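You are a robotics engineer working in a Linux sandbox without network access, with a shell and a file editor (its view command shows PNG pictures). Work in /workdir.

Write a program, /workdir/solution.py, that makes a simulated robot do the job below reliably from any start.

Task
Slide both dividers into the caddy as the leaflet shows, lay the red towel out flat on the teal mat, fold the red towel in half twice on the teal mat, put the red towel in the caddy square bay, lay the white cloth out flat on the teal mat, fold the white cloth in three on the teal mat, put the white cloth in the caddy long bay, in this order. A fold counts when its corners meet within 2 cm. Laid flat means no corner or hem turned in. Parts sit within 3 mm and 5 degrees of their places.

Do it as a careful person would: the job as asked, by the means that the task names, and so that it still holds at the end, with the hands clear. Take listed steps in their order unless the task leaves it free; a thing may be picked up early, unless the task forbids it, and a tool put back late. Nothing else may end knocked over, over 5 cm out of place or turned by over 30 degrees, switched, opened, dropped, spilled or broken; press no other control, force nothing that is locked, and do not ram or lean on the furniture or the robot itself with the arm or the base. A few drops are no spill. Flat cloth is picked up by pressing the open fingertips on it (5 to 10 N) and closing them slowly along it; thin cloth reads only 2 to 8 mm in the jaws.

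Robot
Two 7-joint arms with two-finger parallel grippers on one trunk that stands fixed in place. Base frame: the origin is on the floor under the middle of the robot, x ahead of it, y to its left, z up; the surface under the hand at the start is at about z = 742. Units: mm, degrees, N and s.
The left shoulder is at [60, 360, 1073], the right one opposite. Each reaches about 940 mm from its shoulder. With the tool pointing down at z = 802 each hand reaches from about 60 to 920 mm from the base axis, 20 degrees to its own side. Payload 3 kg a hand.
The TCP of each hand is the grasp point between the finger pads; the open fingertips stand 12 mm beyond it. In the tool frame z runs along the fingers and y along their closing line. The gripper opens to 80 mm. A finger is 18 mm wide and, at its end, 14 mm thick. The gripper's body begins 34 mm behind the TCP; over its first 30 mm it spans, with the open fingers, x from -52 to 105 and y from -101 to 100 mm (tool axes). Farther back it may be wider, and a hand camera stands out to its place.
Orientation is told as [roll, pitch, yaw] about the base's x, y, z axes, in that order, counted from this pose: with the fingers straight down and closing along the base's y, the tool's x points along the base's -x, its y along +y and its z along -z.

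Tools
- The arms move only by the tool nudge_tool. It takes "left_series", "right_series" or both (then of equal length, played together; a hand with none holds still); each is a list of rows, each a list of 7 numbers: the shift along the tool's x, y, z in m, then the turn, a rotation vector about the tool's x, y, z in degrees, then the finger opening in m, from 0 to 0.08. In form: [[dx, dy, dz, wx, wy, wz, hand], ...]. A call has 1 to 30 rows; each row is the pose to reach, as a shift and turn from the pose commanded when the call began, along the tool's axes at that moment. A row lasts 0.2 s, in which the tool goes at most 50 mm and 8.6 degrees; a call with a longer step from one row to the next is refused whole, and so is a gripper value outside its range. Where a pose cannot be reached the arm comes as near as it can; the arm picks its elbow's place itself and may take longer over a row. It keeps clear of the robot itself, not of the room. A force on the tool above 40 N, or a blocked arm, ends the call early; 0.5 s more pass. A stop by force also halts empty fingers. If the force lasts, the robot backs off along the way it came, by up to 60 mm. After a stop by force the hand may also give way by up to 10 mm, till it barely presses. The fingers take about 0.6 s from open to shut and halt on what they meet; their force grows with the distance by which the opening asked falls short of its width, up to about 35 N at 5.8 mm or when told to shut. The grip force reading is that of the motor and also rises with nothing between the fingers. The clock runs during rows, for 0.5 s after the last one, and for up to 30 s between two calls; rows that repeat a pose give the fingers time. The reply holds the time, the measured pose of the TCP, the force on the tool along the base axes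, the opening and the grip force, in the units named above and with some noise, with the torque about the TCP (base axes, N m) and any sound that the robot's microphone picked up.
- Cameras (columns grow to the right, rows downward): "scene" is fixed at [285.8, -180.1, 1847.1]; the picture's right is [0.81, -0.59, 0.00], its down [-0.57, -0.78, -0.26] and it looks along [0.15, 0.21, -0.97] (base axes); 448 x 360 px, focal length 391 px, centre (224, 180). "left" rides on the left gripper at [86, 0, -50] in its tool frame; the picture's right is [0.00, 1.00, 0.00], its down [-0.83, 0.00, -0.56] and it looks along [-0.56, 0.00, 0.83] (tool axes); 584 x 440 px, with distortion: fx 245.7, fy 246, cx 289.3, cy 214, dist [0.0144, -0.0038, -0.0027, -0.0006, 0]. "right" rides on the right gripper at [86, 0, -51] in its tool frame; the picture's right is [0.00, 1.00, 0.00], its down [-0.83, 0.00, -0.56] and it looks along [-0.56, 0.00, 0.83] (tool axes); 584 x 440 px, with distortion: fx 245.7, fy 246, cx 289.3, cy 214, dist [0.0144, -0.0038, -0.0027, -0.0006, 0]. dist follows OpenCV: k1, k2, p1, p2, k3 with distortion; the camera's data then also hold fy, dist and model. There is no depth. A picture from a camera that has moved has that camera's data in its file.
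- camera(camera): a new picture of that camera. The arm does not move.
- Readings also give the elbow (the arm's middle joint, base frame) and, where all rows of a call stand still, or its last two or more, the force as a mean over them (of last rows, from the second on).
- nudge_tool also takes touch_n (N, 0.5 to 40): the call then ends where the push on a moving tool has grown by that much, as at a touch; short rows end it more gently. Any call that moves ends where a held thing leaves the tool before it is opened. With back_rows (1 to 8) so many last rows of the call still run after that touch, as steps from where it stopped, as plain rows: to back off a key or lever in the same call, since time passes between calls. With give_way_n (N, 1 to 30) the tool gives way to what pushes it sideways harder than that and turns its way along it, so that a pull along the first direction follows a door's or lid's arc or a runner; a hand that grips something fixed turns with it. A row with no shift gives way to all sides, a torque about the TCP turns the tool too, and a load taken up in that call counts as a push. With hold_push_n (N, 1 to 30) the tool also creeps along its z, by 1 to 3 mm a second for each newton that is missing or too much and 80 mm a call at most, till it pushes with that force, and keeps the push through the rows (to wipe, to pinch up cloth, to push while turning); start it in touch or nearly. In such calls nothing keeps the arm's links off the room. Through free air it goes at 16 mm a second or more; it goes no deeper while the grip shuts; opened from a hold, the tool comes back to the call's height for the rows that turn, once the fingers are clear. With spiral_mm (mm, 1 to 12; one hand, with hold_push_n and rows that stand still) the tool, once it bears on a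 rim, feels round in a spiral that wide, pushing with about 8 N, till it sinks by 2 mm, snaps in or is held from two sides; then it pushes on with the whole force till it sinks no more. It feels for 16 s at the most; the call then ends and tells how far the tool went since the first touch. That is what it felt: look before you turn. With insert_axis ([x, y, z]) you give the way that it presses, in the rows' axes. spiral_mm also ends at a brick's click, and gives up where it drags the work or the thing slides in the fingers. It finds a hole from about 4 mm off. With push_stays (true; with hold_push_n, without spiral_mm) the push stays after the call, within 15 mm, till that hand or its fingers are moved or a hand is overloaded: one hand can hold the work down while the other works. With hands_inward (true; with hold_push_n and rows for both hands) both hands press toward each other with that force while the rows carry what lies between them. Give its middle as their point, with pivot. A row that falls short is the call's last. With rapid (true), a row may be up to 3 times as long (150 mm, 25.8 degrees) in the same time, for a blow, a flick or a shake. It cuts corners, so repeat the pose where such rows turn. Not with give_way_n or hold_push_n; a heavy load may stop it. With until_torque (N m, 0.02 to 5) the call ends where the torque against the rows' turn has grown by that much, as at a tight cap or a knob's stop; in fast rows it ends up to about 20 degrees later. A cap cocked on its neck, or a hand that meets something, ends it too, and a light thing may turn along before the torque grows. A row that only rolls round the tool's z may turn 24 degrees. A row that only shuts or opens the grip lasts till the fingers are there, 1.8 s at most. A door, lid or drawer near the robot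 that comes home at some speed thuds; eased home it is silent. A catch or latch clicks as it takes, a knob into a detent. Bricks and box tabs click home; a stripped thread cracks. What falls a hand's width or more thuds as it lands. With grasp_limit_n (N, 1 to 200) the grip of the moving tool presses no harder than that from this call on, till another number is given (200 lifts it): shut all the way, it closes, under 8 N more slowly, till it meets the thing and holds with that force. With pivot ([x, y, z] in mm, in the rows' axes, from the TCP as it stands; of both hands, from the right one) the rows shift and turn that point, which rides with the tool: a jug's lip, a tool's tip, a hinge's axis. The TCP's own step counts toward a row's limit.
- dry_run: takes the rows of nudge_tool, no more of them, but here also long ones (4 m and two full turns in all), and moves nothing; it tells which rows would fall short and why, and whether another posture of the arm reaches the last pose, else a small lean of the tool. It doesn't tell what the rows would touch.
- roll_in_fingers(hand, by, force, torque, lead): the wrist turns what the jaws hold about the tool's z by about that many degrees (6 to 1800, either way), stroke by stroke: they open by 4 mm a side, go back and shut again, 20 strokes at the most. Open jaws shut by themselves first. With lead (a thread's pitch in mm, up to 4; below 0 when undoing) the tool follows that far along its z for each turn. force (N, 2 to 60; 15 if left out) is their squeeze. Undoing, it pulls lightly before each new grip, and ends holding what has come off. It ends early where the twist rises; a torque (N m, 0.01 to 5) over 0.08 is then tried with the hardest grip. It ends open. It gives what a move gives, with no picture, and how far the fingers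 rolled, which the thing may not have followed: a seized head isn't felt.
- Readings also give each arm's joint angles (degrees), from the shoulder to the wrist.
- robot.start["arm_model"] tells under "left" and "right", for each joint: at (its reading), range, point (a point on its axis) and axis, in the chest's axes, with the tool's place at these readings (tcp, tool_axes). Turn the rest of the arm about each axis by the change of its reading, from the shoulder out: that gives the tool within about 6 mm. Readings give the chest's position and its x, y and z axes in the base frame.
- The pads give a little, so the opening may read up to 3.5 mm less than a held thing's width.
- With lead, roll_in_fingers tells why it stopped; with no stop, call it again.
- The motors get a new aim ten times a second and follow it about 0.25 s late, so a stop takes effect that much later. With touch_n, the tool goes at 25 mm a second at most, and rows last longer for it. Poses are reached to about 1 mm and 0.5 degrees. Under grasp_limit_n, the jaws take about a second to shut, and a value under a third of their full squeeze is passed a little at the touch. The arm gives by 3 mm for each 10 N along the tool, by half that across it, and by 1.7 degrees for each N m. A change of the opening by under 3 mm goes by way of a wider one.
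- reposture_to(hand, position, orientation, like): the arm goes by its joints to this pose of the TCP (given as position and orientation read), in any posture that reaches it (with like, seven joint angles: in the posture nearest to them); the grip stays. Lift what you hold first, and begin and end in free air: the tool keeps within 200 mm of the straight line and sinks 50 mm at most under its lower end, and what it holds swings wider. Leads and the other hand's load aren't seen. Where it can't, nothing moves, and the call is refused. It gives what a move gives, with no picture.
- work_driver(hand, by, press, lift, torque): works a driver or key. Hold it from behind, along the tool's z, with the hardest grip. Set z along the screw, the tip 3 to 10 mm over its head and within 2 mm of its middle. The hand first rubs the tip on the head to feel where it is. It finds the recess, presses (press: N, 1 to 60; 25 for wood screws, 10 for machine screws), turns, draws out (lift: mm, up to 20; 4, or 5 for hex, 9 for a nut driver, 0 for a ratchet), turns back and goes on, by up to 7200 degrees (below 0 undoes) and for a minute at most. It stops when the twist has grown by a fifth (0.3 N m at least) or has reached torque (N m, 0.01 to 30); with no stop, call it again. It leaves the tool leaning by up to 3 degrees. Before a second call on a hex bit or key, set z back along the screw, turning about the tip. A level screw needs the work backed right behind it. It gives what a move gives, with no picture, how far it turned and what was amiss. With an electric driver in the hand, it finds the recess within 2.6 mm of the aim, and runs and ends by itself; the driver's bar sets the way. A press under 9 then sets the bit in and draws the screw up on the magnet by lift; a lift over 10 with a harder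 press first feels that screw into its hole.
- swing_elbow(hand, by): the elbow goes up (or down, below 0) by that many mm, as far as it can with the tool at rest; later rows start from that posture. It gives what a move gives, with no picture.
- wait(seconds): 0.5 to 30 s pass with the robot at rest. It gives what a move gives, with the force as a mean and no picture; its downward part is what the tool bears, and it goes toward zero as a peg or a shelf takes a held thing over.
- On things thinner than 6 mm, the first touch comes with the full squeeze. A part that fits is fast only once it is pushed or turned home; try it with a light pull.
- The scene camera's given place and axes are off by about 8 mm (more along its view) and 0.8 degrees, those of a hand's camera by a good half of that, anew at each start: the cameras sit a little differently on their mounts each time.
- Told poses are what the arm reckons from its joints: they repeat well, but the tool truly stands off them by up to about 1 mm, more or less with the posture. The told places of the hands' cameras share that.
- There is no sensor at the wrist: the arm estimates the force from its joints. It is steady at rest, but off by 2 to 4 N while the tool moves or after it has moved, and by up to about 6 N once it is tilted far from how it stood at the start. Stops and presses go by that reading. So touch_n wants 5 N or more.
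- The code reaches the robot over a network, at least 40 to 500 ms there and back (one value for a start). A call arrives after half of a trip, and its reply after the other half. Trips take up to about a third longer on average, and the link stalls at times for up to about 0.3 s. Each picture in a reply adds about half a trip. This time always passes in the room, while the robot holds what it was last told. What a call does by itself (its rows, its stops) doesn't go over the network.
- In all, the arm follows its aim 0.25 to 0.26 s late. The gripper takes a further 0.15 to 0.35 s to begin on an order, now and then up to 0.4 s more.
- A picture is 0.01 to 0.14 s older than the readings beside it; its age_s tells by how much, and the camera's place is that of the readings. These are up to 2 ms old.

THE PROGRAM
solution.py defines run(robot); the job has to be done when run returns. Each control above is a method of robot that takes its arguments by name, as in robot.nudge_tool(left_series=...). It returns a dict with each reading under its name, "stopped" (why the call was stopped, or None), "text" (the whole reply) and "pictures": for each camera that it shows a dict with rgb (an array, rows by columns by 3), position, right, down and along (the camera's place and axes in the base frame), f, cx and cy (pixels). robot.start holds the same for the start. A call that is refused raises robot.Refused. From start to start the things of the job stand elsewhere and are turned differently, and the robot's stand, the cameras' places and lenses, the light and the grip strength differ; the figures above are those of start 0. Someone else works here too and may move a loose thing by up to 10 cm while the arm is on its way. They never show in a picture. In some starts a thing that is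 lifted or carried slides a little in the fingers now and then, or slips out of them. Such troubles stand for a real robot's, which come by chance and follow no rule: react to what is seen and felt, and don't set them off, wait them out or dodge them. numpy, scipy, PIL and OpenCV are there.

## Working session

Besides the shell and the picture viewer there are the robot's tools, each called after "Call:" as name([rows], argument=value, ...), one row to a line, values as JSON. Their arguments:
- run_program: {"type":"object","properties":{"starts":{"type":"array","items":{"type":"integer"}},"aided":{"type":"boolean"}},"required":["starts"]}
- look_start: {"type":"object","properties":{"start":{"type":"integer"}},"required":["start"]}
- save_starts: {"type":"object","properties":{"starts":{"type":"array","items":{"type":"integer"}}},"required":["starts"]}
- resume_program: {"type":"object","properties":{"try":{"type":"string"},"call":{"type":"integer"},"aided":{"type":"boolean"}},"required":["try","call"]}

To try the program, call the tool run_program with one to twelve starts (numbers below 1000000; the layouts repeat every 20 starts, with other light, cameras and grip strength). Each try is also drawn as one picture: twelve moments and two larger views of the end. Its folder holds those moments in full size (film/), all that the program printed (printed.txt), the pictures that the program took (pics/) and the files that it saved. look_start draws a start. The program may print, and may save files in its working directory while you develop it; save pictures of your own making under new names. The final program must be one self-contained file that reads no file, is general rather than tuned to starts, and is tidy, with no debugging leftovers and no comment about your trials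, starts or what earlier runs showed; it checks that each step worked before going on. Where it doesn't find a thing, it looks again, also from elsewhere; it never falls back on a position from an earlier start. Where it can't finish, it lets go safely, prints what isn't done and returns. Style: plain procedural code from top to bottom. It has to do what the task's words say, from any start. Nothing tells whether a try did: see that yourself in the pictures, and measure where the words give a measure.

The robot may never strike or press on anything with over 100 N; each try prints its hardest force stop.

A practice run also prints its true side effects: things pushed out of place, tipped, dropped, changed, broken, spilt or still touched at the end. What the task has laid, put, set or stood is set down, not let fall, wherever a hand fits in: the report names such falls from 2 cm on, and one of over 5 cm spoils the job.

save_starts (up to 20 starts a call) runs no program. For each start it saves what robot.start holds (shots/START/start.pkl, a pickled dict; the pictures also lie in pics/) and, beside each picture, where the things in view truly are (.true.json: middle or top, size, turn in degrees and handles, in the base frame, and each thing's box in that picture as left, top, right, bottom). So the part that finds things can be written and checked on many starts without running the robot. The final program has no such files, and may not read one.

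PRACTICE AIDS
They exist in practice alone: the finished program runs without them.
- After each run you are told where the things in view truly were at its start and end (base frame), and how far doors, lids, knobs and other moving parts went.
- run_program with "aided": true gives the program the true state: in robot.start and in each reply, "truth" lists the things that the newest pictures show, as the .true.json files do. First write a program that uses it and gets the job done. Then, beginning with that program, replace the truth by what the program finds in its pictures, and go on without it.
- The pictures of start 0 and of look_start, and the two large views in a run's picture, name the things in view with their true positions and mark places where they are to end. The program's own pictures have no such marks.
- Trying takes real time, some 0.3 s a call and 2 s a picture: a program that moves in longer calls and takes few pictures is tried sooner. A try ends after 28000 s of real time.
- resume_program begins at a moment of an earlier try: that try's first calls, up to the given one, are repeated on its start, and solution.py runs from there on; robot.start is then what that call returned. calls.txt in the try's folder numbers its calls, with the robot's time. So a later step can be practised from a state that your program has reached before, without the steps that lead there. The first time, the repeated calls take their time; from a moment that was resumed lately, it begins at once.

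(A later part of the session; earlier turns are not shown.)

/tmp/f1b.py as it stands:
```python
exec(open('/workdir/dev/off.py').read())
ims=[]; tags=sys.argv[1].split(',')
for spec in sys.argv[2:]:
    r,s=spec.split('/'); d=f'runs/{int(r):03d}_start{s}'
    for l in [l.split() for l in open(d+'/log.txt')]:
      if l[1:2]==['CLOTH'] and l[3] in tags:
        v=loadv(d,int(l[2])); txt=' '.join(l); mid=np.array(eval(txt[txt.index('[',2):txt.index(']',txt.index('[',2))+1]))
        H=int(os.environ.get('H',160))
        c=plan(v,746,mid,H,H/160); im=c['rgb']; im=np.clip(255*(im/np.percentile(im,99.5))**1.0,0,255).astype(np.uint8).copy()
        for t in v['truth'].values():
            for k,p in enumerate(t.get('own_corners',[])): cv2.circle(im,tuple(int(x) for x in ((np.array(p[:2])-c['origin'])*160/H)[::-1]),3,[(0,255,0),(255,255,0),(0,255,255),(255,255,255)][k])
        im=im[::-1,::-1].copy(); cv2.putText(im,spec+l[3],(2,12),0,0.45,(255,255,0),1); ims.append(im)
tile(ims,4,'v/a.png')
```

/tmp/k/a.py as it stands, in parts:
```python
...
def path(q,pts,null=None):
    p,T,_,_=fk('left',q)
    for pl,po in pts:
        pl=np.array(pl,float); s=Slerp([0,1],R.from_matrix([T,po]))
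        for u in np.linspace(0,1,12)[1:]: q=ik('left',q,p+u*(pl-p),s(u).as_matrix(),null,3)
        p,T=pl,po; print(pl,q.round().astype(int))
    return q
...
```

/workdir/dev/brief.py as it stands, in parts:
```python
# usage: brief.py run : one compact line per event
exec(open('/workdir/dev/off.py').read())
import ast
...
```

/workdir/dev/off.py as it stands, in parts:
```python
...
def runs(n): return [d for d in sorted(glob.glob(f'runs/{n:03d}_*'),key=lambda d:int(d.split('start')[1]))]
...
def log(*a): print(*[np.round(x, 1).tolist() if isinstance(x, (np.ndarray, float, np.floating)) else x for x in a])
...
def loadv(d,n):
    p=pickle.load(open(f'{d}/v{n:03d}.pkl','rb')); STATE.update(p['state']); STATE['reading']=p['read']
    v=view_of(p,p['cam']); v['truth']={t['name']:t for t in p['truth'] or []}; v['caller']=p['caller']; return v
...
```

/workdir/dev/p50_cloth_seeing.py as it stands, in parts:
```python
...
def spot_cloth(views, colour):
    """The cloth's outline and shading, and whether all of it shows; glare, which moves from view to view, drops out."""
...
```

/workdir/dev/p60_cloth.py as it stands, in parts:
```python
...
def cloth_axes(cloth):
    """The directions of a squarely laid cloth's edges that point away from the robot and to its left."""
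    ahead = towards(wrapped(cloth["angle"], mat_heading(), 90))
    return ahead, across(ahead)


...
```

View /workdir/v/b.png

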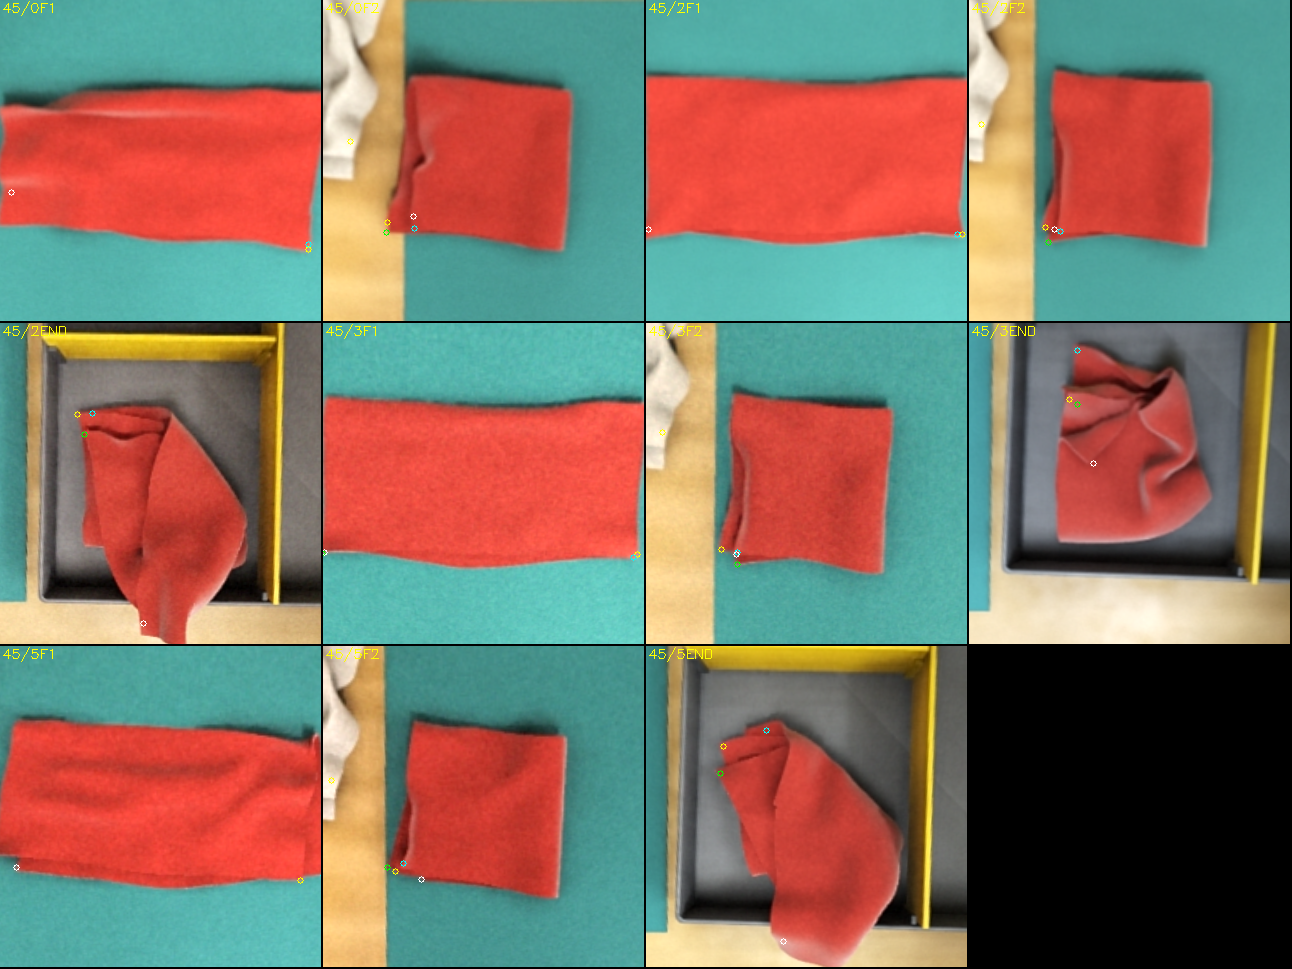

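View /workdir/v/c.png

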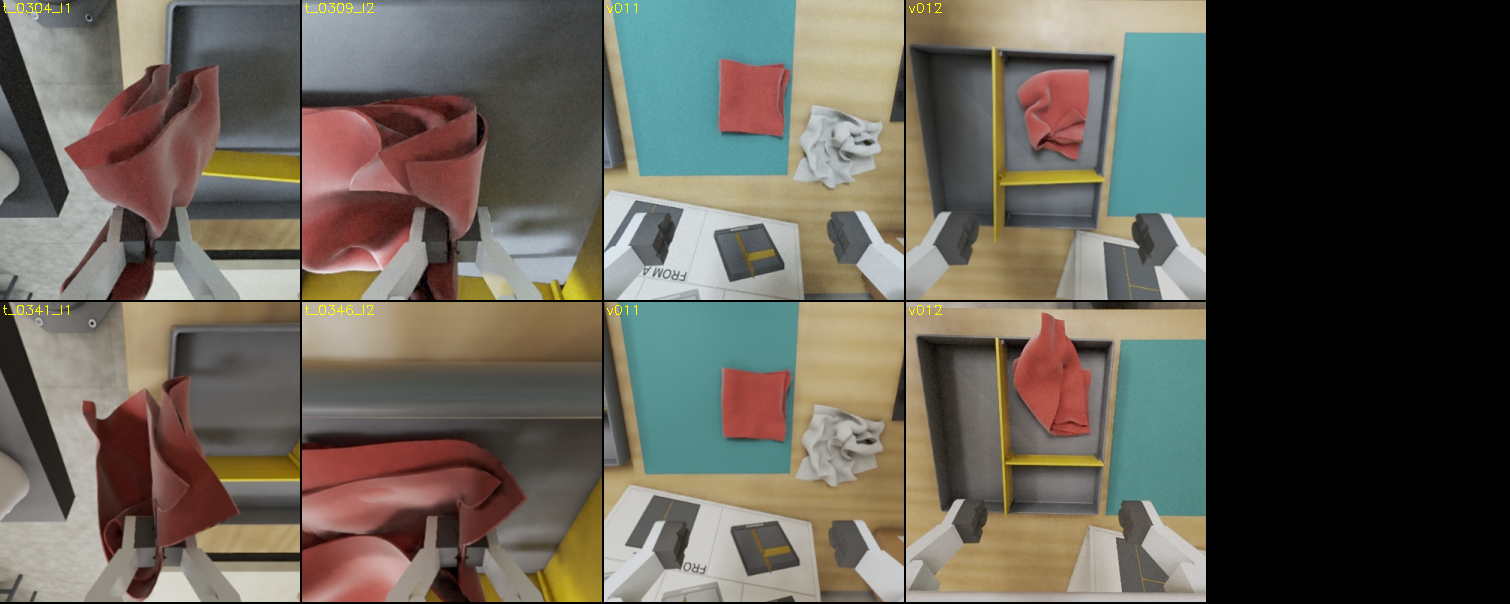

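```bash
cd /workdir/dev; sed -n '/^def stow_square/,/^def strip_poses\|^def lift_strip\|^def stow_strip/p' old_p60_p.txt | head -40; cd ..; for d in runs/044_start*; do echo "== $d"; sed -n '/F2/,/END/p' $d/log.txt | grep "red towel\|pinched\|raised" | sed -E 's/l: \[[^]]*\] \[[^]]*\] F\[[^]]*\]/l:/' | cut -c1-130 | head -6; grep -A1 "END" $d/log.txt | grep "red towel" | cut -c1-130; done; H=130 python3 /tmp/f1b.py END $(ls -d runs/044_start* | sed 's/runs\/044_start/44\//') 45/0
```

```text
def stow_square(cloth):
    """Take the folded towel by its last crease and trail it over the rim into the square bay."""
    ahead, left = cloth_axes(cloth)
    turn = wrapped(STATE["caddy"]["angle"], 0, 90)
    way, bay = towards(turn), bay_middle("red")
    grip = scoop_grip(edge_point(cloth["border"], cloth["middle"] - 6 * ahead, -left, 12.0), left, turned(heading(ahead) - 180), TUNE["cbite"], TUNE["chover"])
    park("right")
    pinch({"left": grip}, 1)
    hanging = np.linalg.norm(edge_point(cloth["border"], grip["end"], left) - grip["end"])
    bay, end = bay - 6 * across(way), (hanging - grip["bite"]) / 2 - 6
    carry({"left": [(over_mat(grip["end"] + 0.25 * hanging * left, 0.6 * hanging), turned(heading(ahead) - 180)),
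                    (over_mat(grip["end"] + 0.6 * hanging * left, hanging + 75),),
                    (over_mat(bay - 112 * way, hanging + 75), turned(turn - 90))]}, step=18.0, rest=2)
    peek("1")  #D
    steps = [(-112, hanging + 30), (-72, hanging + 14), (-50, hanging - 8), (end - 8, 30), (end, 18)]
    carry({"left": [(over_mat(bay + along * way, height),) for along, height in steps]}, step=12.0, rest=1)
    peek("2")  #D
    drop_edge(["left"], way, 36.0)
    lift_clear(["left"])


def lift_strip(cloth):
== runs/044_start0
[423|1059]  red towel [[484, 197, 754], [491, 194, 751], [494, 187, 760], [512, 185, 743]] open 27.0 top 779.0
[441|1107] pinched l: w12.8 g32.4 
[443|1117] raised 10.2
[453|1168] hang red towel [[342, -258, 782], [330, -282, 812], [326, -287, 826], [362, -264, 795]] open 11.0 top 940.0
[458|1202] hang red towel [[363, -261, 756], [393, -287, 755], [407, -292, 761], [379, -263, 745]] open 24.0 top 795.0
[472|1236]  red towel [[364, -261, 756], [393, -287, 755], [405, -292, 761], [379, -263, 745]] open 29.0 top 768.0
== runs/044_start1
== runs/044_start10
== runs/044_start13
== runs/044_start16
[548|1457]  red towel [[481, 199, 745], [488, 195, 757], [482, 178, 755], [509, 187, 743]] open 27.0 top 777.0
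[565|1504] pinched l: w7.4 g24.3 
[566|1514] raised 3.3
[575|1564] hang red towel [[338, -325, 806], [316, -296, 812], [314, -301, 838], [370, -292, 794]] open 11.0 top 927.0
[580|1595] hang red towel [[373, -316, 756], [380, -291, 768], [400, -298, 761], [399, -258, 745]] open 24.0 top 784.0
[592|1619]  red towel [[370, -316, 747], [381, -290, 770], [400, -298, 761], [399, -258, 745]] open 28.0 top 783.0
== runs/044_start2
[367|910]  red towel [[478, 192, 745], [485, 199, 755], [485, 187, 761], [486, 188, 743]] open 27.0 top 767.0
[382|954] pinched l: w12.2 g20.5 
[384|963] raised 11.5
[395|1011] hang red towel [[437, -121, 741], [296, -209, 711], [322, -276, 820], [365, -282, 798]] open 20.0 top 929.0
[400|1031] hang red towel [[437, -123, 741], [308, -291, 741], [388, -267, 752], [379, -255, 745]] open 37.0 top 792.0
[413|1055]  red towel [[437, -123, 741], [312, -294, 741], [394, -268, 751], [380, -256, 745]] open 38.0 top 793.0
== runs/044_start3
== runs/044_start4
== runs/044_start5
[395|919]  red towel [[481, 189, 750], [490, 192, 759], [490, 184, 762], [486, 190, 743]] open 26.0 top 777.0
[413|963] pinched l: w11.0 g22.7 
[415|975] raised 4.5
[424|1021] hang red towel [[334, -299, 799], [325, -268, 800], [321, -288, 823], [353, -284, 783]] open 10.0 top 926.0
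[429|1054] hang red towel [[380, -301, 752], [377, -269, 761], [394, -285, 759], [363, -276, 748]] open 23.0 top 790.0
[441|1077]  red towel [[379, -301, 752], [378, -270, 761], [396, -284, 760], [363, -276, 748]] open 27.0 top 775.0
== runs/044_start6
== runs/044_start8
[421|1022]  red towel [[479, 193, 750], [487, 201, 751], [483, 185, 756], [499, 192, 743]] open 27.0 top 767.0
[439|1068] pinched l: w10.6 g34.1 
[441|1079] raised 9.7
[450|1130] hang red towel [[408, -104, 744], [301, -227, 725], [346, -283, 819], [350, -241, 787]] open 18.0 top 928.0
[455|1156] hang red towel [[369, -91, 764], [309, -230, 740], [412, -302, 748], [373, -262, 750]] open 33.0 top 794.0
[467|1183]  red towel [[369, -91, 764], [311, -233, 741], [412, -302, 751], [373, -262, 748]] open 36.0 top 794.0
== runs/044_start9
[718|1936]  red towel [[483, 208, 742], [509, 201, 767], [486, 191, 758], [499, 196, 743]] open 27.0 top 784.0
[734|1983] pinched l: w10.3 g23.5 
[736|1992] raised 8.8
[746|2043] hang red towel [[368, -288, 792], [331, -283, 804], [331, -316, 842], [353, -263, 800]] open 12.0 top 936.0
[751|2072] hang red towel [[374, -295, 745], [381, -285, 761], [412, -317, 745], [415, -243, 748]] open 27.0 top 793.0
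[764|2098]  red towel [[374, -295, 745], [381, -285, 760], [412, -317, 745], [415, -243, 748]] open 29.0 top 789.0
```

View /workdir/v/a.png

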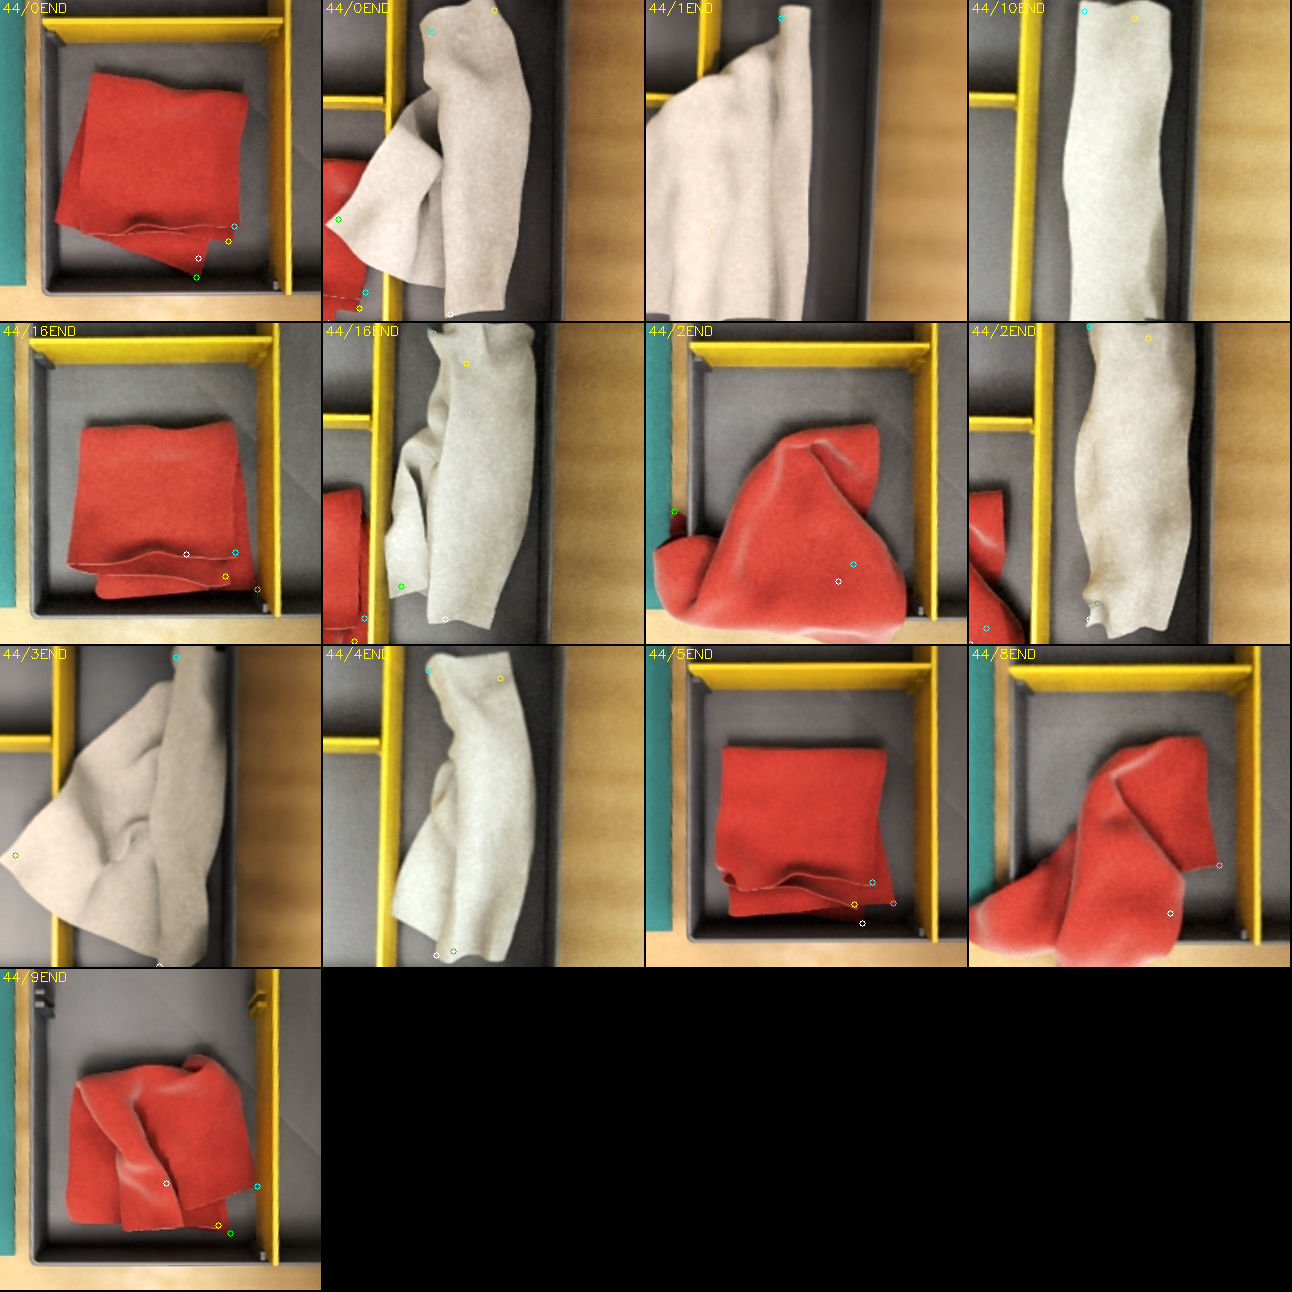

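```bash
cd /workdir/dev; cat p00_head.py p10_motion.py p50_cloth_seeing.py; cat off.py; sed -n 304,326p p60_cloth.py; grep -n "cbite" e35.py | head
```

```text
"""Fit the dividers into the caddy, then flatten, fold and stow the towel and the cloth.

Lengths are in mm, angles in degrees, and everything is in the robot's base frame.
"""
import itertools
import math
import re

import cv2
import numpy as np
from scipy import ndimage
from scipy.optimize import least_squares
from scipy.spatial.transform import Rotation

HANDS = ("left", "right")
SIDE = {"left": 1.0, "right": -1.0}
SHOULDER = {"left": np.array([60.0, 360.0]), "right": np.array([60.0, -360.0])}
REACH = 795.0                      # level reach from a shoulder with the tool pointing down
TIP = 12.0                         # the fingertips stand this far beyond the TCP
CAMERA_AT = np.array([86.0, 0.0, -50.0])
UP_IN_PICTURE = np.array([0.0, 0.24, -0.97])   # the vertical in the axes of a hand's camera as it looks down
UP = np.array([0.0, 0.0, 1.0])

SURFACE = 742.0                    # about the height of the work surface, until it is measured
MAT_SIZE = (340.0, 320.0)
MAT_THICKNESS = 2.0
MAT_TINT = np.array([0.477, 1.0, 0.951])
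CADDY_SIZE, CADDY_HEIGHT, CADDY_WALL = 304.0, 40.0, 4.0
LONG_SLOT, SHORT_SLOT = -24.0, 45.0        # how far the slots lie from the caddy's middle, in its own axes
DIVIDER_LENGTH = {"long": 294.0, "short": 168.0}
DIVIDER_HEIGHT, DIVIDER_THICKNESS = 50.0, 4.0
CLOTH_SIDE = 260.0
CLOTH_NAME = {"red": "red towel", "white": "white cloth"}

STATE = {}


class Trouble(Exception):
    """A step did not come out as it should."""


# ---------------------------------------------------------------- moving the hands

def turned(yaw=0.0, pitch=0.0, roll=0.0):
    """Tool axes for these angles, counted from the pose with the fingers straight down."""
    return Rotation.from_euler("xyz", [roll, pitch, yaw], degrees=True).as_matrix() @ np.diag([-1.0, 1.0, -1.0])


def unit(vector):
    return np.asarray(vector, float) / max(np.linalg.norm(vector), 1e-9)


def heading(vector):
    return math.degrees(math.atan2(vector[1], vector[0]))


def towards(angle):
    return np.array([math.cos(math.radians(angle)), math.sin(math.radians(angle))])


def across(vector):
    """The level vector turned a quarter turn to the left."""
    return np.array([-vector[1], vector[0]])


def wrapped(angle, middle=0.0, period=360.0):
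    return (angle - middle + period / 2) % period - period / 2 + middle


def at(xy, z):
    return np.array([xy[0], xy[1], z], float)


def other(hand):
    return "right" if hand == "left" else "left"


def stretch_to(hand, point):
    return np.linalg.norm(np.asarray(point)[:2] - SHOULDER[hand])


def nearer_hand(point):
    return min(HANDS, key=lambda hand: stretch_to(hand, point))


def position(hand):
    return np.array(STATE["reading"][hand + "_position"], float)


def axes(hand):
    roll, pitch, yaw = STATE["reading"][hand + "_orientation"]
    return turned(yaw, pitch, roll)


def force(hand):
    return np.array(STATE["reading"][hand + "_wrist_force"], float)


def opening(hand):
    return STATE["reading"][hand + "_grip_width"]


def holding(hand):
    return STATE["grip"][hand] == 0 and opening(hand) > 0.8


def play(paths, **options):
    """Run each hand through its list of (position, axes, opening); returns why it stopped, or None."""
    count = max(len(path) for path in paths.values())
    for first in range(0, count, 30):
        series = {}
        for hand, path in paths.items():
            origin, frame = position(hand), axes(hand)
            part = (list(path) + [path[-1]] * (count - len(path)))[first:first + 30]
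            series[hand + "_series"] = [
                [float(v) for v in (*(frame.T @ (place - origin) / 1000),
                                    *Rotation.from_matrix(frame.T @ pose).as_rotvec(degrees=True),
                                    min(grip, 80.0) / 1000)]
                for place, pose, grip in part]
            STATE["grip"][hand] = part[-1][2]
        try:
            STATE["reading"] = STATE["robot"].nudge_tool(**series, **options)
        except STATE["robot"].Refused as refusal:
            return f"a hand fell short of its path ({refusal})"
        watch_arm()  #D
        if STATE["reading"]["stopped"]:
            return STATE["reading"]["stopped"]
    return None


def yaw_and_lean(hand, pose):
    """Split tool axes into a turn about the vertical, within the wrist's range, and the lean that remains."""
    x, y, z, w = Rotation.from_matrix(pose @ turned().T).as_quat()
    yaw = wrapped(2 * math.degrees(math.atan2(z, w)), -70 * SIDE[hand])
    return yaw, Rotation.from_matrix(turned(yaw).T @ pose).as_rotvec(degrees=True)


def route(goals, step, rest):
    """Paths that take the hands through their waypoints together, with a soft start and end.

    goals maps a hand to a waypoint (position, axes, opening) or to a list of them; None keeps a value.
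    """
    tracks = {}
    for hand, points in goals.items():
        place, pose, grip = position(hand), axes(hand), STATE["grip"][hand]
        track = [np.hstack([place, *yaw_and_lean(hand, pose), grip])]
        for point in points if isinstance(points, list) else [points]:
            point = tuple(point) + (None,) * (3 - len(point))
            place, pose, grip = (old if new is None else new for old, new in zip((place, pose, grip), point))
            track.append(np.hstack([place, *yaw_and_lean(hand, pose), grip]))
        tracks[hand] = np.array(track)
    legs = np.max([np.maximum(np.linalg.norm(np.diff(t[:, :3], axis=0), axis=1) / step,
                              np.hypot(np.diff(t[:, 3]), np.linalg.norm(np.diff(t[:, 4:7], axis=0), axis=1)) / 7.2)
                   for t in tracks.values()], axis=0) + 1e-3
    marks = np.concatenate([[0.0], np.cumsum(legs)])
    strides = np.ones(math.ceil(marks[-1]) + 1)
    strides[[0, -1]] = 0.5
    moments = np.concatenate([np.cumsum(strides) / strides.sum() * marks[-1], [marks[-1]] * rest])
    paths = {}
    for hand, track in tracks.items():
        rows = np.column_stack([np.interp(moments, marks, track[:, k]) for k in range(7)])
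        grips = track[np.clip(np.searchsorted(marks, moments), 1, len(marks) - 1), 7]
        paths[hand] = [(row[:3], turned(row[3]) @ Rotation.from_rotvec(row[4:], degrees=True).as_matrix(), grip)
                       for row, grip in zip(rows, grips)]
    return paths


def move(goals, step=42.0, rest=0, **options):
    """Take the hands through their waypoints, going on where cloth that brushes off an open hand ends a call."""
    paths = route(goals, step, rest)
    for _ in range(4):
        why = play(paths, **options)
        if why: log("STOP", why[:120])  #D
        if not why or "left the tool" not in why:
            break
        reached = int(np.argmin(sum(np.linalg.norm([row[0] - position(hand) for row in path], axis=1) for hand, path in paths.items())))
        paths = {hand: path[reached:] for hand, path in paths.items()}
    return why


def elbow_offset(hand):
    """How far the elbow has swung outward from the upright plane through the shoulder and the wrist."""
    wrist = position(hand) - 200 * axes(hand)[:, 2]
    return SIDE[hand] * (np.array(STATE["reading"][hand + "_elbow"])[:2] - SHOULDER[hand]) @ across(unit(wrist[:2] - SHOULDER[hand]))


def raise_elbow(hand, limit=70):
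    """Bring back an elbow that has swung aside, where it might meet the wall or the other arm."""
    if abs(elbow_offset(hand)) > (limit if hand == "left" else 110):
        was = elbow_offset(hand)  #D
        STATE["reading"] = STATE["robot"].swing_elbow(hand=hand, by=200)
        log("elbow!", hand, was, elbow_offset(hand), [int(a) for a in STATE["reading"][hand + "_joint angles"]])  #D


def go(goals, **options):
    """Move through free air, and make sure that the hands got there."""
    for _ in range(2):
        why = move(goals, **options)
        if why:
            raise Trouble(why)
        for hand in goals:
            raise_elbow(hand)
        goals = {hand: points[-1] if isinstance(points, list) else points for hand, points in goals.items()}
        if all(np.linalg.norm(position(hand) - point[0]) < 8 for hand, point in goals.items()):
            return
    show("NOT THERE"); log(goals, STATE["reading"]["text"][:400])  #D
    raise Trouble("a hand did not get to its place")


def swing(hand, place, pose):
    """Take an empty hand a long way by its joints, ending with the elbow upright over the arm's own line."""
    stretch, turn = stretch_to(hand, place), -SIDE[hand] * heading(place[:2] - SHOULDER[hand])
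    like = [turn, np.interp(stretch, (350, 800), (-28, 55)), 0, np.interp(stretch, (350, 800), (155, 50)), 0, 65,
            turn + SIDE[hand] * yaw_and_lean(hand, pose)[0]]
    try:
        STATE["reading"] = STATE["robot"].reposture_to(
            hand=hand, position=place.tolist(), like=[float(angle) for angle in like],
            orientation=Rotation.from_matrix(pose @ turned().T).as_euler("xyz", degrees=True).tolist())
        log("swung", hand, [int(a) for a in STATE["reading"][hand + "_joint angles"]], STATE["reading"]["stopped"] or "")  #D
    except STATE["robot"].Refused as refusal:
        log("REFUSED", hand, place, str(refusal)[:200])  #D
        pass


def settle(hand, place, pose):
    """Bring a hand to a pose as exactly as the arm allows."""
    for _ in range(4):
        why = move({hand: (place, pose)}, step=15.0, rest=1)
        if why:
            raise Trouble(why)
        if np.linalg.norm(position(hand) - place) < 0.35 and Rotation.from_matrix(axes(hand).T @ pose).magnitude() < 0.003:
            return


def set_grip(grips, rows=1):
    """Open or shut the fingers with the hands at rest."""
    return play({hand: [(position(hand), axes(hand), grip)] * rows for hand, grip in grips.items()})


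def camera_pose(spot, yaw=0.0, pitch=20.0, roll=0.0):
    """The waypoint that brings a hand's camera to the spot."""
    pose = turned(yaw, pitch, roll)
    return np.asarray(spot, float) - pose @ CAMERA_AT, pose


# ---------------------------------------------------------------- seeing cloth

def white_mask(chart):
    """What is pale and colourless on the bench, leaving out the caddy and whatever stands behind the mat."""
    grey = colour_mask(chart["rgb"], "grey")
    parts = blobs(ndimage.binary_opening(~grey & chart["seen"] & (chart["rgb"].sum(axis=-1) > 90), iterations=3), 3000)
    if not parts:
        return np.zeros_like(grey)
    coloured, bench = np.any(parts, axis=0), np.zeros(grey.shape, np.uint8)
    cv2.fillConvexPoly(bench, cv2.convexHull(np.argwhere(coloured)[:, ::-1].astype(np.int32)), 1)
    size = CADDY_SIZE + 6
    for box in (box_corners(STATE["caddy"]["middle"], STATE["caddy"]["angle"], size, size, 0),
                box_corners(on_mat(MAT_SIZE[0] / 2 + 208, 0), mat_heading(), 400, MAT_SIZE[1], 0)):
        cv2.fillConvexPoly(bench, np.int32((box[:, :2] - chart["origin"]) / chart["grain"])[:, ::-1], 0)
    return grey & (bench > 0) & (chart["rgb"][..., 1] > 0.7 * np.median(chart["rgb"][coloured, 1]))


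def spot_cloth(views, colour):
    """The cloth's outline and shading, and whether all of it shows; glare, which moves from view to view, drops out."""
    middle = np.mean([view["place"] for view in views], axis=0)
    charts = [plan(view, STATE["mat"]["z"] + 2, middle, 380) for view in views]
    chart, seen = charts[0], np.all([chart["seen"] for chart in charts], axis=0)
    masks = [colour_mask(chart["rgb"], "red") if colour == "red" else white_mask(chart) for chart in charts]
    mask = ndimage.binary_opening(np.all(masks, axis=0) & seen, iterations=2)
    hidden = ~ndimage.binary_erosion(seen, iterations=3)
    shade = np.log(cv2.GaussianBlur(chart["rgb"].sum(axis=2), (0, 0), 1.0) + 20)
    found = []
    for part in blobs(mask, 6000)[:4]:
        part = cv2.morphologyEx(part.astype(np.uint8), cv2.MORPH_CLOSE, cv2.getStructuringElement(cv2.MORPH_ELLIPSE, (17, 17))) > 0
        border = resampled(outline(chart, part))
        inner = ndimage.binary_erosion(ndimage.binary_fill_holes(part), iterations=5)
        if box_round(border)[2] < 1.55 * CLOTH_SIDE and box_round(border)[3] > 45:
            found.append(dict(box_of(border), border=border, whole=not (part & hidden).any(),
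                              points=chart["origin"] + np.argwhere(inner), shades=shade[inner]))
    return max(found, key=lambda cloth: cloth["whole"], default=None)


def see_cloth(colour, near):
    """Look down on the cloth, which is thought to lie near this point."""
    for _ in range(4):
        hand = "left" if near[1] > -170 else "right"
        park(other(hand))
        asides = (80, -80) if colour == "white" and np.abs(from_mat(near)).max() > 70 else (0,)
        found = spot_cloth([look_down(hand, np.minimum(near + [0, aside], [620, 440]), 380) for aside in asides], colour)
        cloth = found or search(lambda view: spot_cloth([view], colour), CLOTH_NAME[colour])
        if found and cloth["whole"] and np.linalg.norm(cloth["middle"] - near) < 110:
            return cloth
        near = cloth["middle"]
    raise Trouble(f"the {CLOTH_NAME[colour]} is not seen whole")


def box_of(border):
    """The least rectangle round an outline, and how far its worst corner is from the outline."""
    middle, angle, length, width = box_round(border)
    gaps = [np.linalg.norm(border - corner[:2], axis=1).min() for corner in box_corners(middle, angle, length, width, 0)]
    return {"middle": middle, "angle": angle, "length": length, "width": width, "gap": max(gaps),
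            "area": cv2.contourArea(border.astype(np.float32))}


def unevenness(cloth, point, radius):
    """How much the cloth's shading varies round a point: about 0 where it lies smooth, 1 or more at a fold."""
    shades = cloth["shades"][np.linalg.norm(cloth["points"] - point, axis=1) < radius]
    return math.log((shades.std() + 0.004) / 0.016) if len(shades) > 20 else 2.0


def resampled(border, spacing=1.0):
    """A closed line, smoothed and with evenly spaced points."""
    border = ndimage.gaussian_filter1d(border.astype(float), 1.2, axis=0, mode="wrap")
    loop = np.vstack([border, border[:1]])
    run = np.concatenate([[0.0], np.cumsum(np.linalg.norm(np.diff(loop, axis=0), axis=1))])
    marks = np.arange(0, run[-1], spacing)
    return np.column_stack([np.interp(marks, run, loop[:, k]) for k in (0, 1)])


def corners_of(cloth):
    """The tips of an outline, in order round it, each with the two edges that leave it and a mark for how like a true corner it is."""
    border, count = cloth["border"], len(cloth["border"])
    ahead, behind = np.roll(border, -14, axis=0) - border, border - np.roll(border, 14, axis=0)
    bend = np.degrees(np.arctan2(behind[:, 0] * ahead[:, 1] - behind[:, 1] * ahead[:, 0], np.sum(ahead * behind, axis=1)))
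    corners = []
    for k in np.flatnonzero((bend > 42) & (bend == ndimage.maximum_filter1d(bend, 25, mode="wrap"))):
        edges, waviness = [], 0.0
        for way in (1, -1):
            points = border[(k + way * np.arange(4, 30)) % count]
            direction = np.linalg.svd(points - points.mean(axis=0), full_matrices=False)[2][0]
            direction *= np.sign(direction @ (points[-1] - points[0]))
            edges.append((points.mean(axis=0), direction))
            waviness += np.std((points - points.mean(axis=0)) @ across(direction))
        angle = (heading(edges[1][1]) - heading(edges[0][1])) % 360
        tip, bluntness = border[k], 10.0
        if 30 < angle < 140:
            meeting = edges[0][0] + edges[0][1] * np.linalg.solve(np.column_stack([edges[0][1], -edges[1][1]]), edges[1][0] - edges[0][0])[0]
            bluntness = np.linalg.norm(meeting - tip)
            tip = meeting if bluntness < 4 else tip
        flaw = abs(angle - 88) / 18 + waviness / 2 + max(bluntness - 2, 0) / 6 + 1.4 * unevenness(cloth, tip, 22)
        corners.append({"tip": tip, "index": k, "angle": angle, "inward": towards(heading(edges[0][1]) + angle / 2), "flaw": flaw})
    return corners
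# offline helpers
import glob,pickle,sys,os
os.chdir('/workdir')
for f in sorted(glob.glob('dev/p[0-9][0-9]_*.py')): exec(open(f).read())
STATE.update(balance={h:np.ones(3,np.float32) for h in HANDS}, mount={h:np.zeros(6) for h in HANDS})
np.set_printoptions(precision=2,suppress=True,linewidth=200)
def load(f):
    p=pickle.load(open(f,'rb')); STATE['reading']=p['read']; return view_of(p,p['cam'])
def runs(n): return [d for d in sorted(glob.glob(f'runs/{n:03d}_*'),key=lambda d:int(d.split('start')[1]))]
def tile(ims,cols,out,sc=1):
    ims=[np.clip(i,0,255).astype(np.uint8) for i in ims]
    ims=[cv2.resize(i,None,fx=sc,fy=sc,interpolation=cv2.INTER_AREA if sc<1 else cv2.INTER_CUBIC) if sc!=1 else i for i in ims]
    H=max(i.shape[0] for i in ims);W=max(i.shape[1] for i in ims)
    ims=[cv2.copyMakeBorder(i,0,H-i.shape[0]+2,0,W-i.shape[1]+2,0) for i in ims]
    while len(ims)%cols: ims.append(np.zeros_like(ims[0]))
    cv2.imwrite(out,np.vstack([np.hstack(ims[j:j+cols]) for j in range(0,len(ims),cols)])[:,:,::-1])
def log(*a): print(*[np.round(x, 1).tolist() if isinstance(x, (np.ndarray, float, np.floating)) else x for x in a])
def show(*a): pass
def tshow(*a): pass
def loadv(d,n):
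    p=pickle.load(open(f'{d}/v{n:03d}.pkl','rb')); STATE.update(p['state']); STATE['reading']=p['read']
    v=view_of(p,p['cam']); v['truth']={t['name']:t for t in p['truth'] or []}; v['caller']=p['caller']; return v
def calls(d): return [(int(l.split()[2]),l.split()[3:]) for l in open(d+'/log.txt') if l.split()[1:2]==['look']]
    return (stretch_to(hand, grip["start"]) < REACH - 10 and not touching.any() and ahead > -175
            and behind < (236 if left < 290 else 280))


def grips_for(border, ends, inward, turn, by_edge):
    """Grips for the two corners of a hem: at the edge if that is wished and both hands have room to stand upright, else on the face."""
    grips = {hand: corner_grip(hand, border, ends[hand]["tip"], inward, turn) for hand in HANDS}
    if by_edge and all(grips.values()) and np.linalg.norm(grips["left"]["end"] - grips["right"]["end"]) > 118:
        return grips, True
    grips = {hand: surface_grip(border, ends[hand]["tip"], inward, None) for hand in HANDS}
    gap = np.linalg.norm(grips["left"]["end"] - grips["right"]["end"]) if all(grips.values()) else 0.0
    if gap < 100:
        return None, False
    return {hand: dict(grips[hand], pose=upright(hand, turn - 90 * SIDE[hand], gap)) for hand in HANDS}, False


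def best_hem(cloth, trailed, folded):
    """The two corners most likely to be the ends of one hem that both hands can take, with a mark for how doubtful that is.

    trailed is the direction in which the cloth was last drawn; the hem that came last then is the likeliest to be clean.
    Only a far hem is taken by its edge, and none while the cloth lies folded.
    """
    border, hems = cloth["border"], []
6:    var.update([dict(cbite=36.0),dict(cbite=28.0),dict(cbite=44.0)][(k//2)%3])
```

```bash
cd /workdir; cat > /tmp/fdata.py <<'EOF'
exec(open('/workdir/dev/off.py').read())
import re
rows=[]
for r in range(38,60):
  for d in runs(r):
    if not os.path.exists(d+'/log.txt'): continue
    L=open(d+'/log.txt').read().split('\n')
    for i,l in enumerate(L):
        w=l.split()
        if w[1:2]==['CLOTH'] and w[3] in('F1','F2') and 'open' in L[i+1]:
            col='red' if 'red towel' in L[i+1] else 'white'
            C=np.array(eval(L[i+1][L[i+1].index('[['):L[i+1].index(']]')+2]),float)
            try: v=loadv(d,int(w[2])); c=spot_cloth([v],col)
            except Exception as e: continue
            if not c: continue
            ahead,left=cloth_axes(c); b=(c['border']-c['middle'])@np.column_stack([ahead,left])
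            def wid(y): s=b[np.abs(b[:,1]-y)<4,0]; return s.max()-s.min() if len(s) else 0
            def lng(x): s=b[np.abs(b[:,0]-x)<4,1]; return s.max()-s.min() if len(s) else 0
            y0,y1=b[:,1].min(),b[:,1].max(); x0,x1=b[:,0].min(),b[:,0].max()
            if col=='red' and w[3]=='F1':
                e=[np.linalg.norm(C[0,:2]-C[3,:2]),np.linalg.norm(C[1,:2]-C[2,:2])]
                e2=[np.linalg.norm(C[0,:2]-C[1,:2]),np.linalg.norm(C[3,:2]-C[2,:2])]
                if max(e2)<max(e): e=e2
                rows.append((col+w[3],max(e),d[5:],'e',np.round(e),'L,W,gap,area',round(c['length']),round(c['width']),round(c['gap']),round(100*c['area']/260**2,1),'ends',round(wid(y1-16)),round(wid(y0+16)),'mid',round(wid(0)),'len',round(lng(x0+16)),round(lng(x1-16))))
            elif col=='red':
                D=np.linalg.norm(C[:,None,:2]-C[None,:,:2],axis=2)
                rows.append((col+w[3],D.max(),d[5:],'L,W,gap,area',round(c['length']),round(c['width']),round(c['gap']),round(100*c['area']/260**2,1),'wid l,r',round(wid(y1-22)),round(wid(y0+16)),'len n,f',round(lng(x0+16)),round(lng(x1-16))))
            else:
                P=(C[:,:2]-c['middle'])@np.column_stack([ahead,left]); l_=P[P[:,1]>0]; r_=P[P[:,1]<0]
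                sp=[np.ptp(l_[:,0]) if len(l_) else 0,np.ptp(r_[:,0]) if len(r_) else 0]
                rows.append((col+w[3],max(abs(np.array(sp)-86.7)),d[5:],'sp',np.round(sp),'L,W,gap,area',round(c['length']),round(c['width']),round(c['gap']),round(100*c['area']/260**2,1),'ends',round(wid(y1-16)),round(wid(y0+16)),'mid',round(wid(0))))
for r in sorted(rows,key=lambda r:(r[0],r[1])): print(r[0],round(r[1]),*r[2:])
EOF
python3 /tmp/fdata.py
```

```text
redF1 3 039_start9 e [3. 3.] L,W,gap,area 268 137 14 48.9 ends 260 264 mid 258 len 127 129
redF1 4 045_start3 e [2. 4.] L,W,gap,area 265 137 13 48.6 ends 125 127 mid 130 len 259 264
redF1 4 039_start0 e [4. 2.] L,W,gap,area 264 136 11 47.8 ends 256 259 mid 257 len 125 130
redF1 4 041_start11 e [3. 4.] L,W,gap,area 265 138 14 48.8 ends 258 265 mid 258 len 126 129
redF1 6 041_start9 e [6. 1.] L,W,gap,area 267 137 13 48.8 ends 260 264 mid 259 len 127 129
redF1 7 041_start14 e [7. 3.] L,W,gap,area 263 134 10 47.7 ends 258 260 mid 257 len 127 126
redF1 7 044_start2 e [7. 4.] L,W,gap,area 270 133 13 48.5 ends 125 130 mid 130 len 259 267
redF1 8 039_start11 e [8. 2.] L,W,gap,area 267 137 12 49.0 ends 259 264 mid 259 len 127 131
redF1 9 045_start2 e [9. 4.] L,W,gap,area 268 136 12 49.2 ends 131 128 mid 131 len 260 265
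redF1 9 039_start6 e [9. 2.] L,W,gap,area 268 135 15 48.1 ends 259 265 mid 258 len 118 129
redF1 10 038_start0 e [10.  1.] L,W,gap,area 268 133 14 47.5 ends 257 264 mid 256 len 117 128
redF1 10 043_start0 e [10.  1.] L,W,gap,area 266 134 14 48.2 ends 123 127 mid 130 len 257 263
redF1 10 044_start8 e [10.  3.] L,W,gap,area 270 132 24 47.3 ends 108 129 mid 129 len 258 256
redF1 11 039_start14 e [11.  6.] L,W,gap,area 269 134 13 47.3 ends 259 258 mid 251 len 125 128
redF1 11 040_start0 e [11.  1.] L,W,gap,area 271 133 14 48.2 ends 260 265 mid 258 len 119 129
redF1 11 044_start5 e [ 2. 11.] L,W,gap,area 265 134 15 48.0 ends 126 118 mid 131 len 258 265
redF1 13 041_start16 e [13.  9.] L,W,gap,area 265 135 12 48.1 ends 256 263 mid 253 len 126 129
redF1 13 041_start12 e [13.  6.] L,W,gap,area 273 133 29 46.7 ends 228 257 mid 263 len 100 125
redF1 19 041_start2 e [ 4. 19.] L,W,gap,area 264 134 15 47.1 ends 256 258 mid 258 len 117 115
redF1 20 039_start10 e [16. 20.] L,W,gap,area 271 132 14 48.7 ends 270 259 mid 263 len 118 128
redF1 20 039_start2 e [11. 20.] L,W,gap,area 265 134 17 47.8 ends 255 259 mid 262 len 113 121
redF1 22 044_start9 e [16. 22.] L,W,gap,area 259 135 12 47.1 ends 125 126 mid 130 len 250 255
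redF1 22 041_start4 e [ 7. 22.] L,W,gap,area 265 132 22 46.6 ends 255 262 mid 258 len 126 111
redF1 23 045_start1 e [23.  5.] L,W,gap,area 270 118 12 42.6 ends 116 112 mid 116 len 259 266
redF1 24 039_start5 e [24.  7.] L,W,gap,area 273 135 21 48.4 ends 255 261 mid 265 len 119 126
redF1 24 045_start5 e [24. 19.] L,W,gap,area 272 132 20 47.6 ends 114 118 mid 130 len 267 254
redF1 25 041_start5 e [ 4. 25.] L,W,gap,area 265 137 23 48.5 ends 226 258 mid 257 len 113 132
redF1 25 044_start0 e [25.  6.] L,W,gap,area 262 132 15 46.0 ends 116 116 mid 128 len 256 258
redF1 25 044_start16 e [25.  6.] L,W,gap,area 266 131 18 45.9 ends 109 126 mid 128 len 256 256
redF1 26 039_start4 e [ 6. 26.] L,W,gap,area 268 137 17 48.6 ends 257 264 mid 259 len 127 128
redF1 26 041_start0 e [24. 26.] L,W,gap,area 262 140 28 48.5 ends 223 253 mid 252 len 111 125
redF1 28 041_start3 e [ 6. 28.] L,W,gap,area 265 134 16 48.1 ends 257 265 mid 259 len 126 121
redF1 29 045_start0 e [29.  4.] L,W,gap,area 267 130 29 44.5 ends 98 130 mid 124 len 254 214
redF1 33 039_start16 e [33. 21.] L,W,gap,area 273 146 19 53.5 ends 255 265 mid 267 len 140 123
redF1 35 041_start6 e [35.  4.] L,W,gap,area 263 135 24 46.6 ends 233 255 mid 251 len 113 127
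redF1 36 041_start10 e [ 9. 36.] L,W,gap,area 262 137 13 47.8 ends 253 258 mid 255 len 125 124
redF1 37 039_start3 e [37. 22.] L,W,gap,area 273 145 19 52.6 ends 256 267 mid 267 len 142 124
redF1 40 039_start12 e [40. 22.] L,W,gap,area 278 142 26 51.3 ends 250 261 mid 269 len 111 123
redF2 10 044_start5 L,W,gap,area 134 129 7 23.9 wid l,r 131 134 len n,f 124 127
redF2 12 044_start2 L,W,gap,area 135 131 5 24.4 wid l,r 131 134 len n,f 130 128
redF2 13 045_start2 L,W,gap,area 139 134 8 25.0 wid l,r 135 134 len n,f 133 130
redF2 18 045_start3 L,W,gap,area 137 133 10 24.9 wid l,r 136 135 len n,f 133 132
redF2 20 044_start8 L,W,gap,area 136 134 7 25.1 wid l,r 132 134 len n,f 134 133
redF2 23 043_start0 L,W,gap,area 134 132 8 24.5 wid l,r 130 132 len n,f 132 128
redF2 26 045_start0 L,W,gap,area 145 133 10 26.5 wid l,r 132 132 len n,f 145 137
redF2 27 041_start4 L,W,gap,area 140 131 12 25.0 wid l,r 129 125 len n,f 139 130
redF2 27 044_start9 L,W,gap,area 137 134 13 24.3 wid l,r 128 134 len n,f 133 123
redF2 28 041_start16 L,W,gap,area 137 135 19 24.4 wid l,r 133 114 len n,f 132 125
redF2 30 038_start0 L,W,gap,area 147 128 21 24.7 wid l,r 145 128 len n,f 115 120
redF2 30 045_start5 L,W,gap,area 139 133 12 24.6 wid l,r 125 132 len n,f 138 127
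redF2 30 044_start0 L,W,gap,area 136 133 11 24.8 wid l,r 134 136 len n,f 130 121
redF2 30 044_start16 L,W,gap,area 135 132 8 24.8 wid l,r 130 131 len n,f 135 130
redF2 40 041_start12 L,W,gap,area 140 138 30 24.3 wid l,r 137 109 len n,f 95 132
redF2 71 039_start0 L,W,gap,area 137 131 17 23.7 wid l,r 126 122 len n,f 131 122
redF2 73 041_start10 L,W,gap,area 138 127 15 23.2 wid l,r 111 116 len n,f 133 135
redF2 73 041_start6 L,W,gap,area 130 128 30 19.8 wid l,r 129 90 len n,f 93 119
redF2 81 041_start9 L,W,gap,area 158 128 24 22.8 wid l,r 152 136 len n,f 110 93
redF2 87 040_start0 L,W,gap,area 150 133 29 24.5 wid l,r 149 107 len n,f 108 103
redF2 100 041_start0 L,W,gap,area 141 136 25 21.9 wid l,r 112 111 len n,f 119 116
redF2 100 041_start5 L,W,gap,area 158 149 41 25.6 wid l,r 91 144 len n,f 150 63
redF2 107 039_start2 L,W,gap,area 164 157 34 29.2 wid l,r 128 82 len n,f 39 136
redF2 129 039_start5 L,W,gap,area 181 148 52 26.6 wid l,r 119 58 len n,f 41 130
whiteF1 2 044_start3 sp [85. 85.] L,W,gap,area 266 100 16 34.0 ends 86 88 mid 92
whiteF1 6 044_start1 sp [92. 88.] L,W,gap,area 268 108 19 35.3 ends 94 91 mid 96
whiteF1 12 044_start4 sp [98. 88.] L,W,gap,area 268 109 20 36.2 ends 97 91 mid 93
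whiteF1 17 044_start16 sp [80. 70.] L,W,gap,area 264 100 20 33.2 ends 82 92 mid 91
whiteF1 19 044_start10 sp [68. 87.] L,W,gap,area 266 101 18 32.2 ends 84 90 mid 90
whiteF1 28 044_start0 sp [74. 59.] L,W,gap,area 267 94 17 33.0 ends 84 77 mid 92
whiteF1 28 044_start2 sp [59. 84.] L,W,gap,area 271 93 24 32.1 ends 65 88 mid 91
whiteF1 30 044_start13 sp [57. 83.] L,W,gap,area 269 100 32 32.2 ends 71 91 mid 85
```

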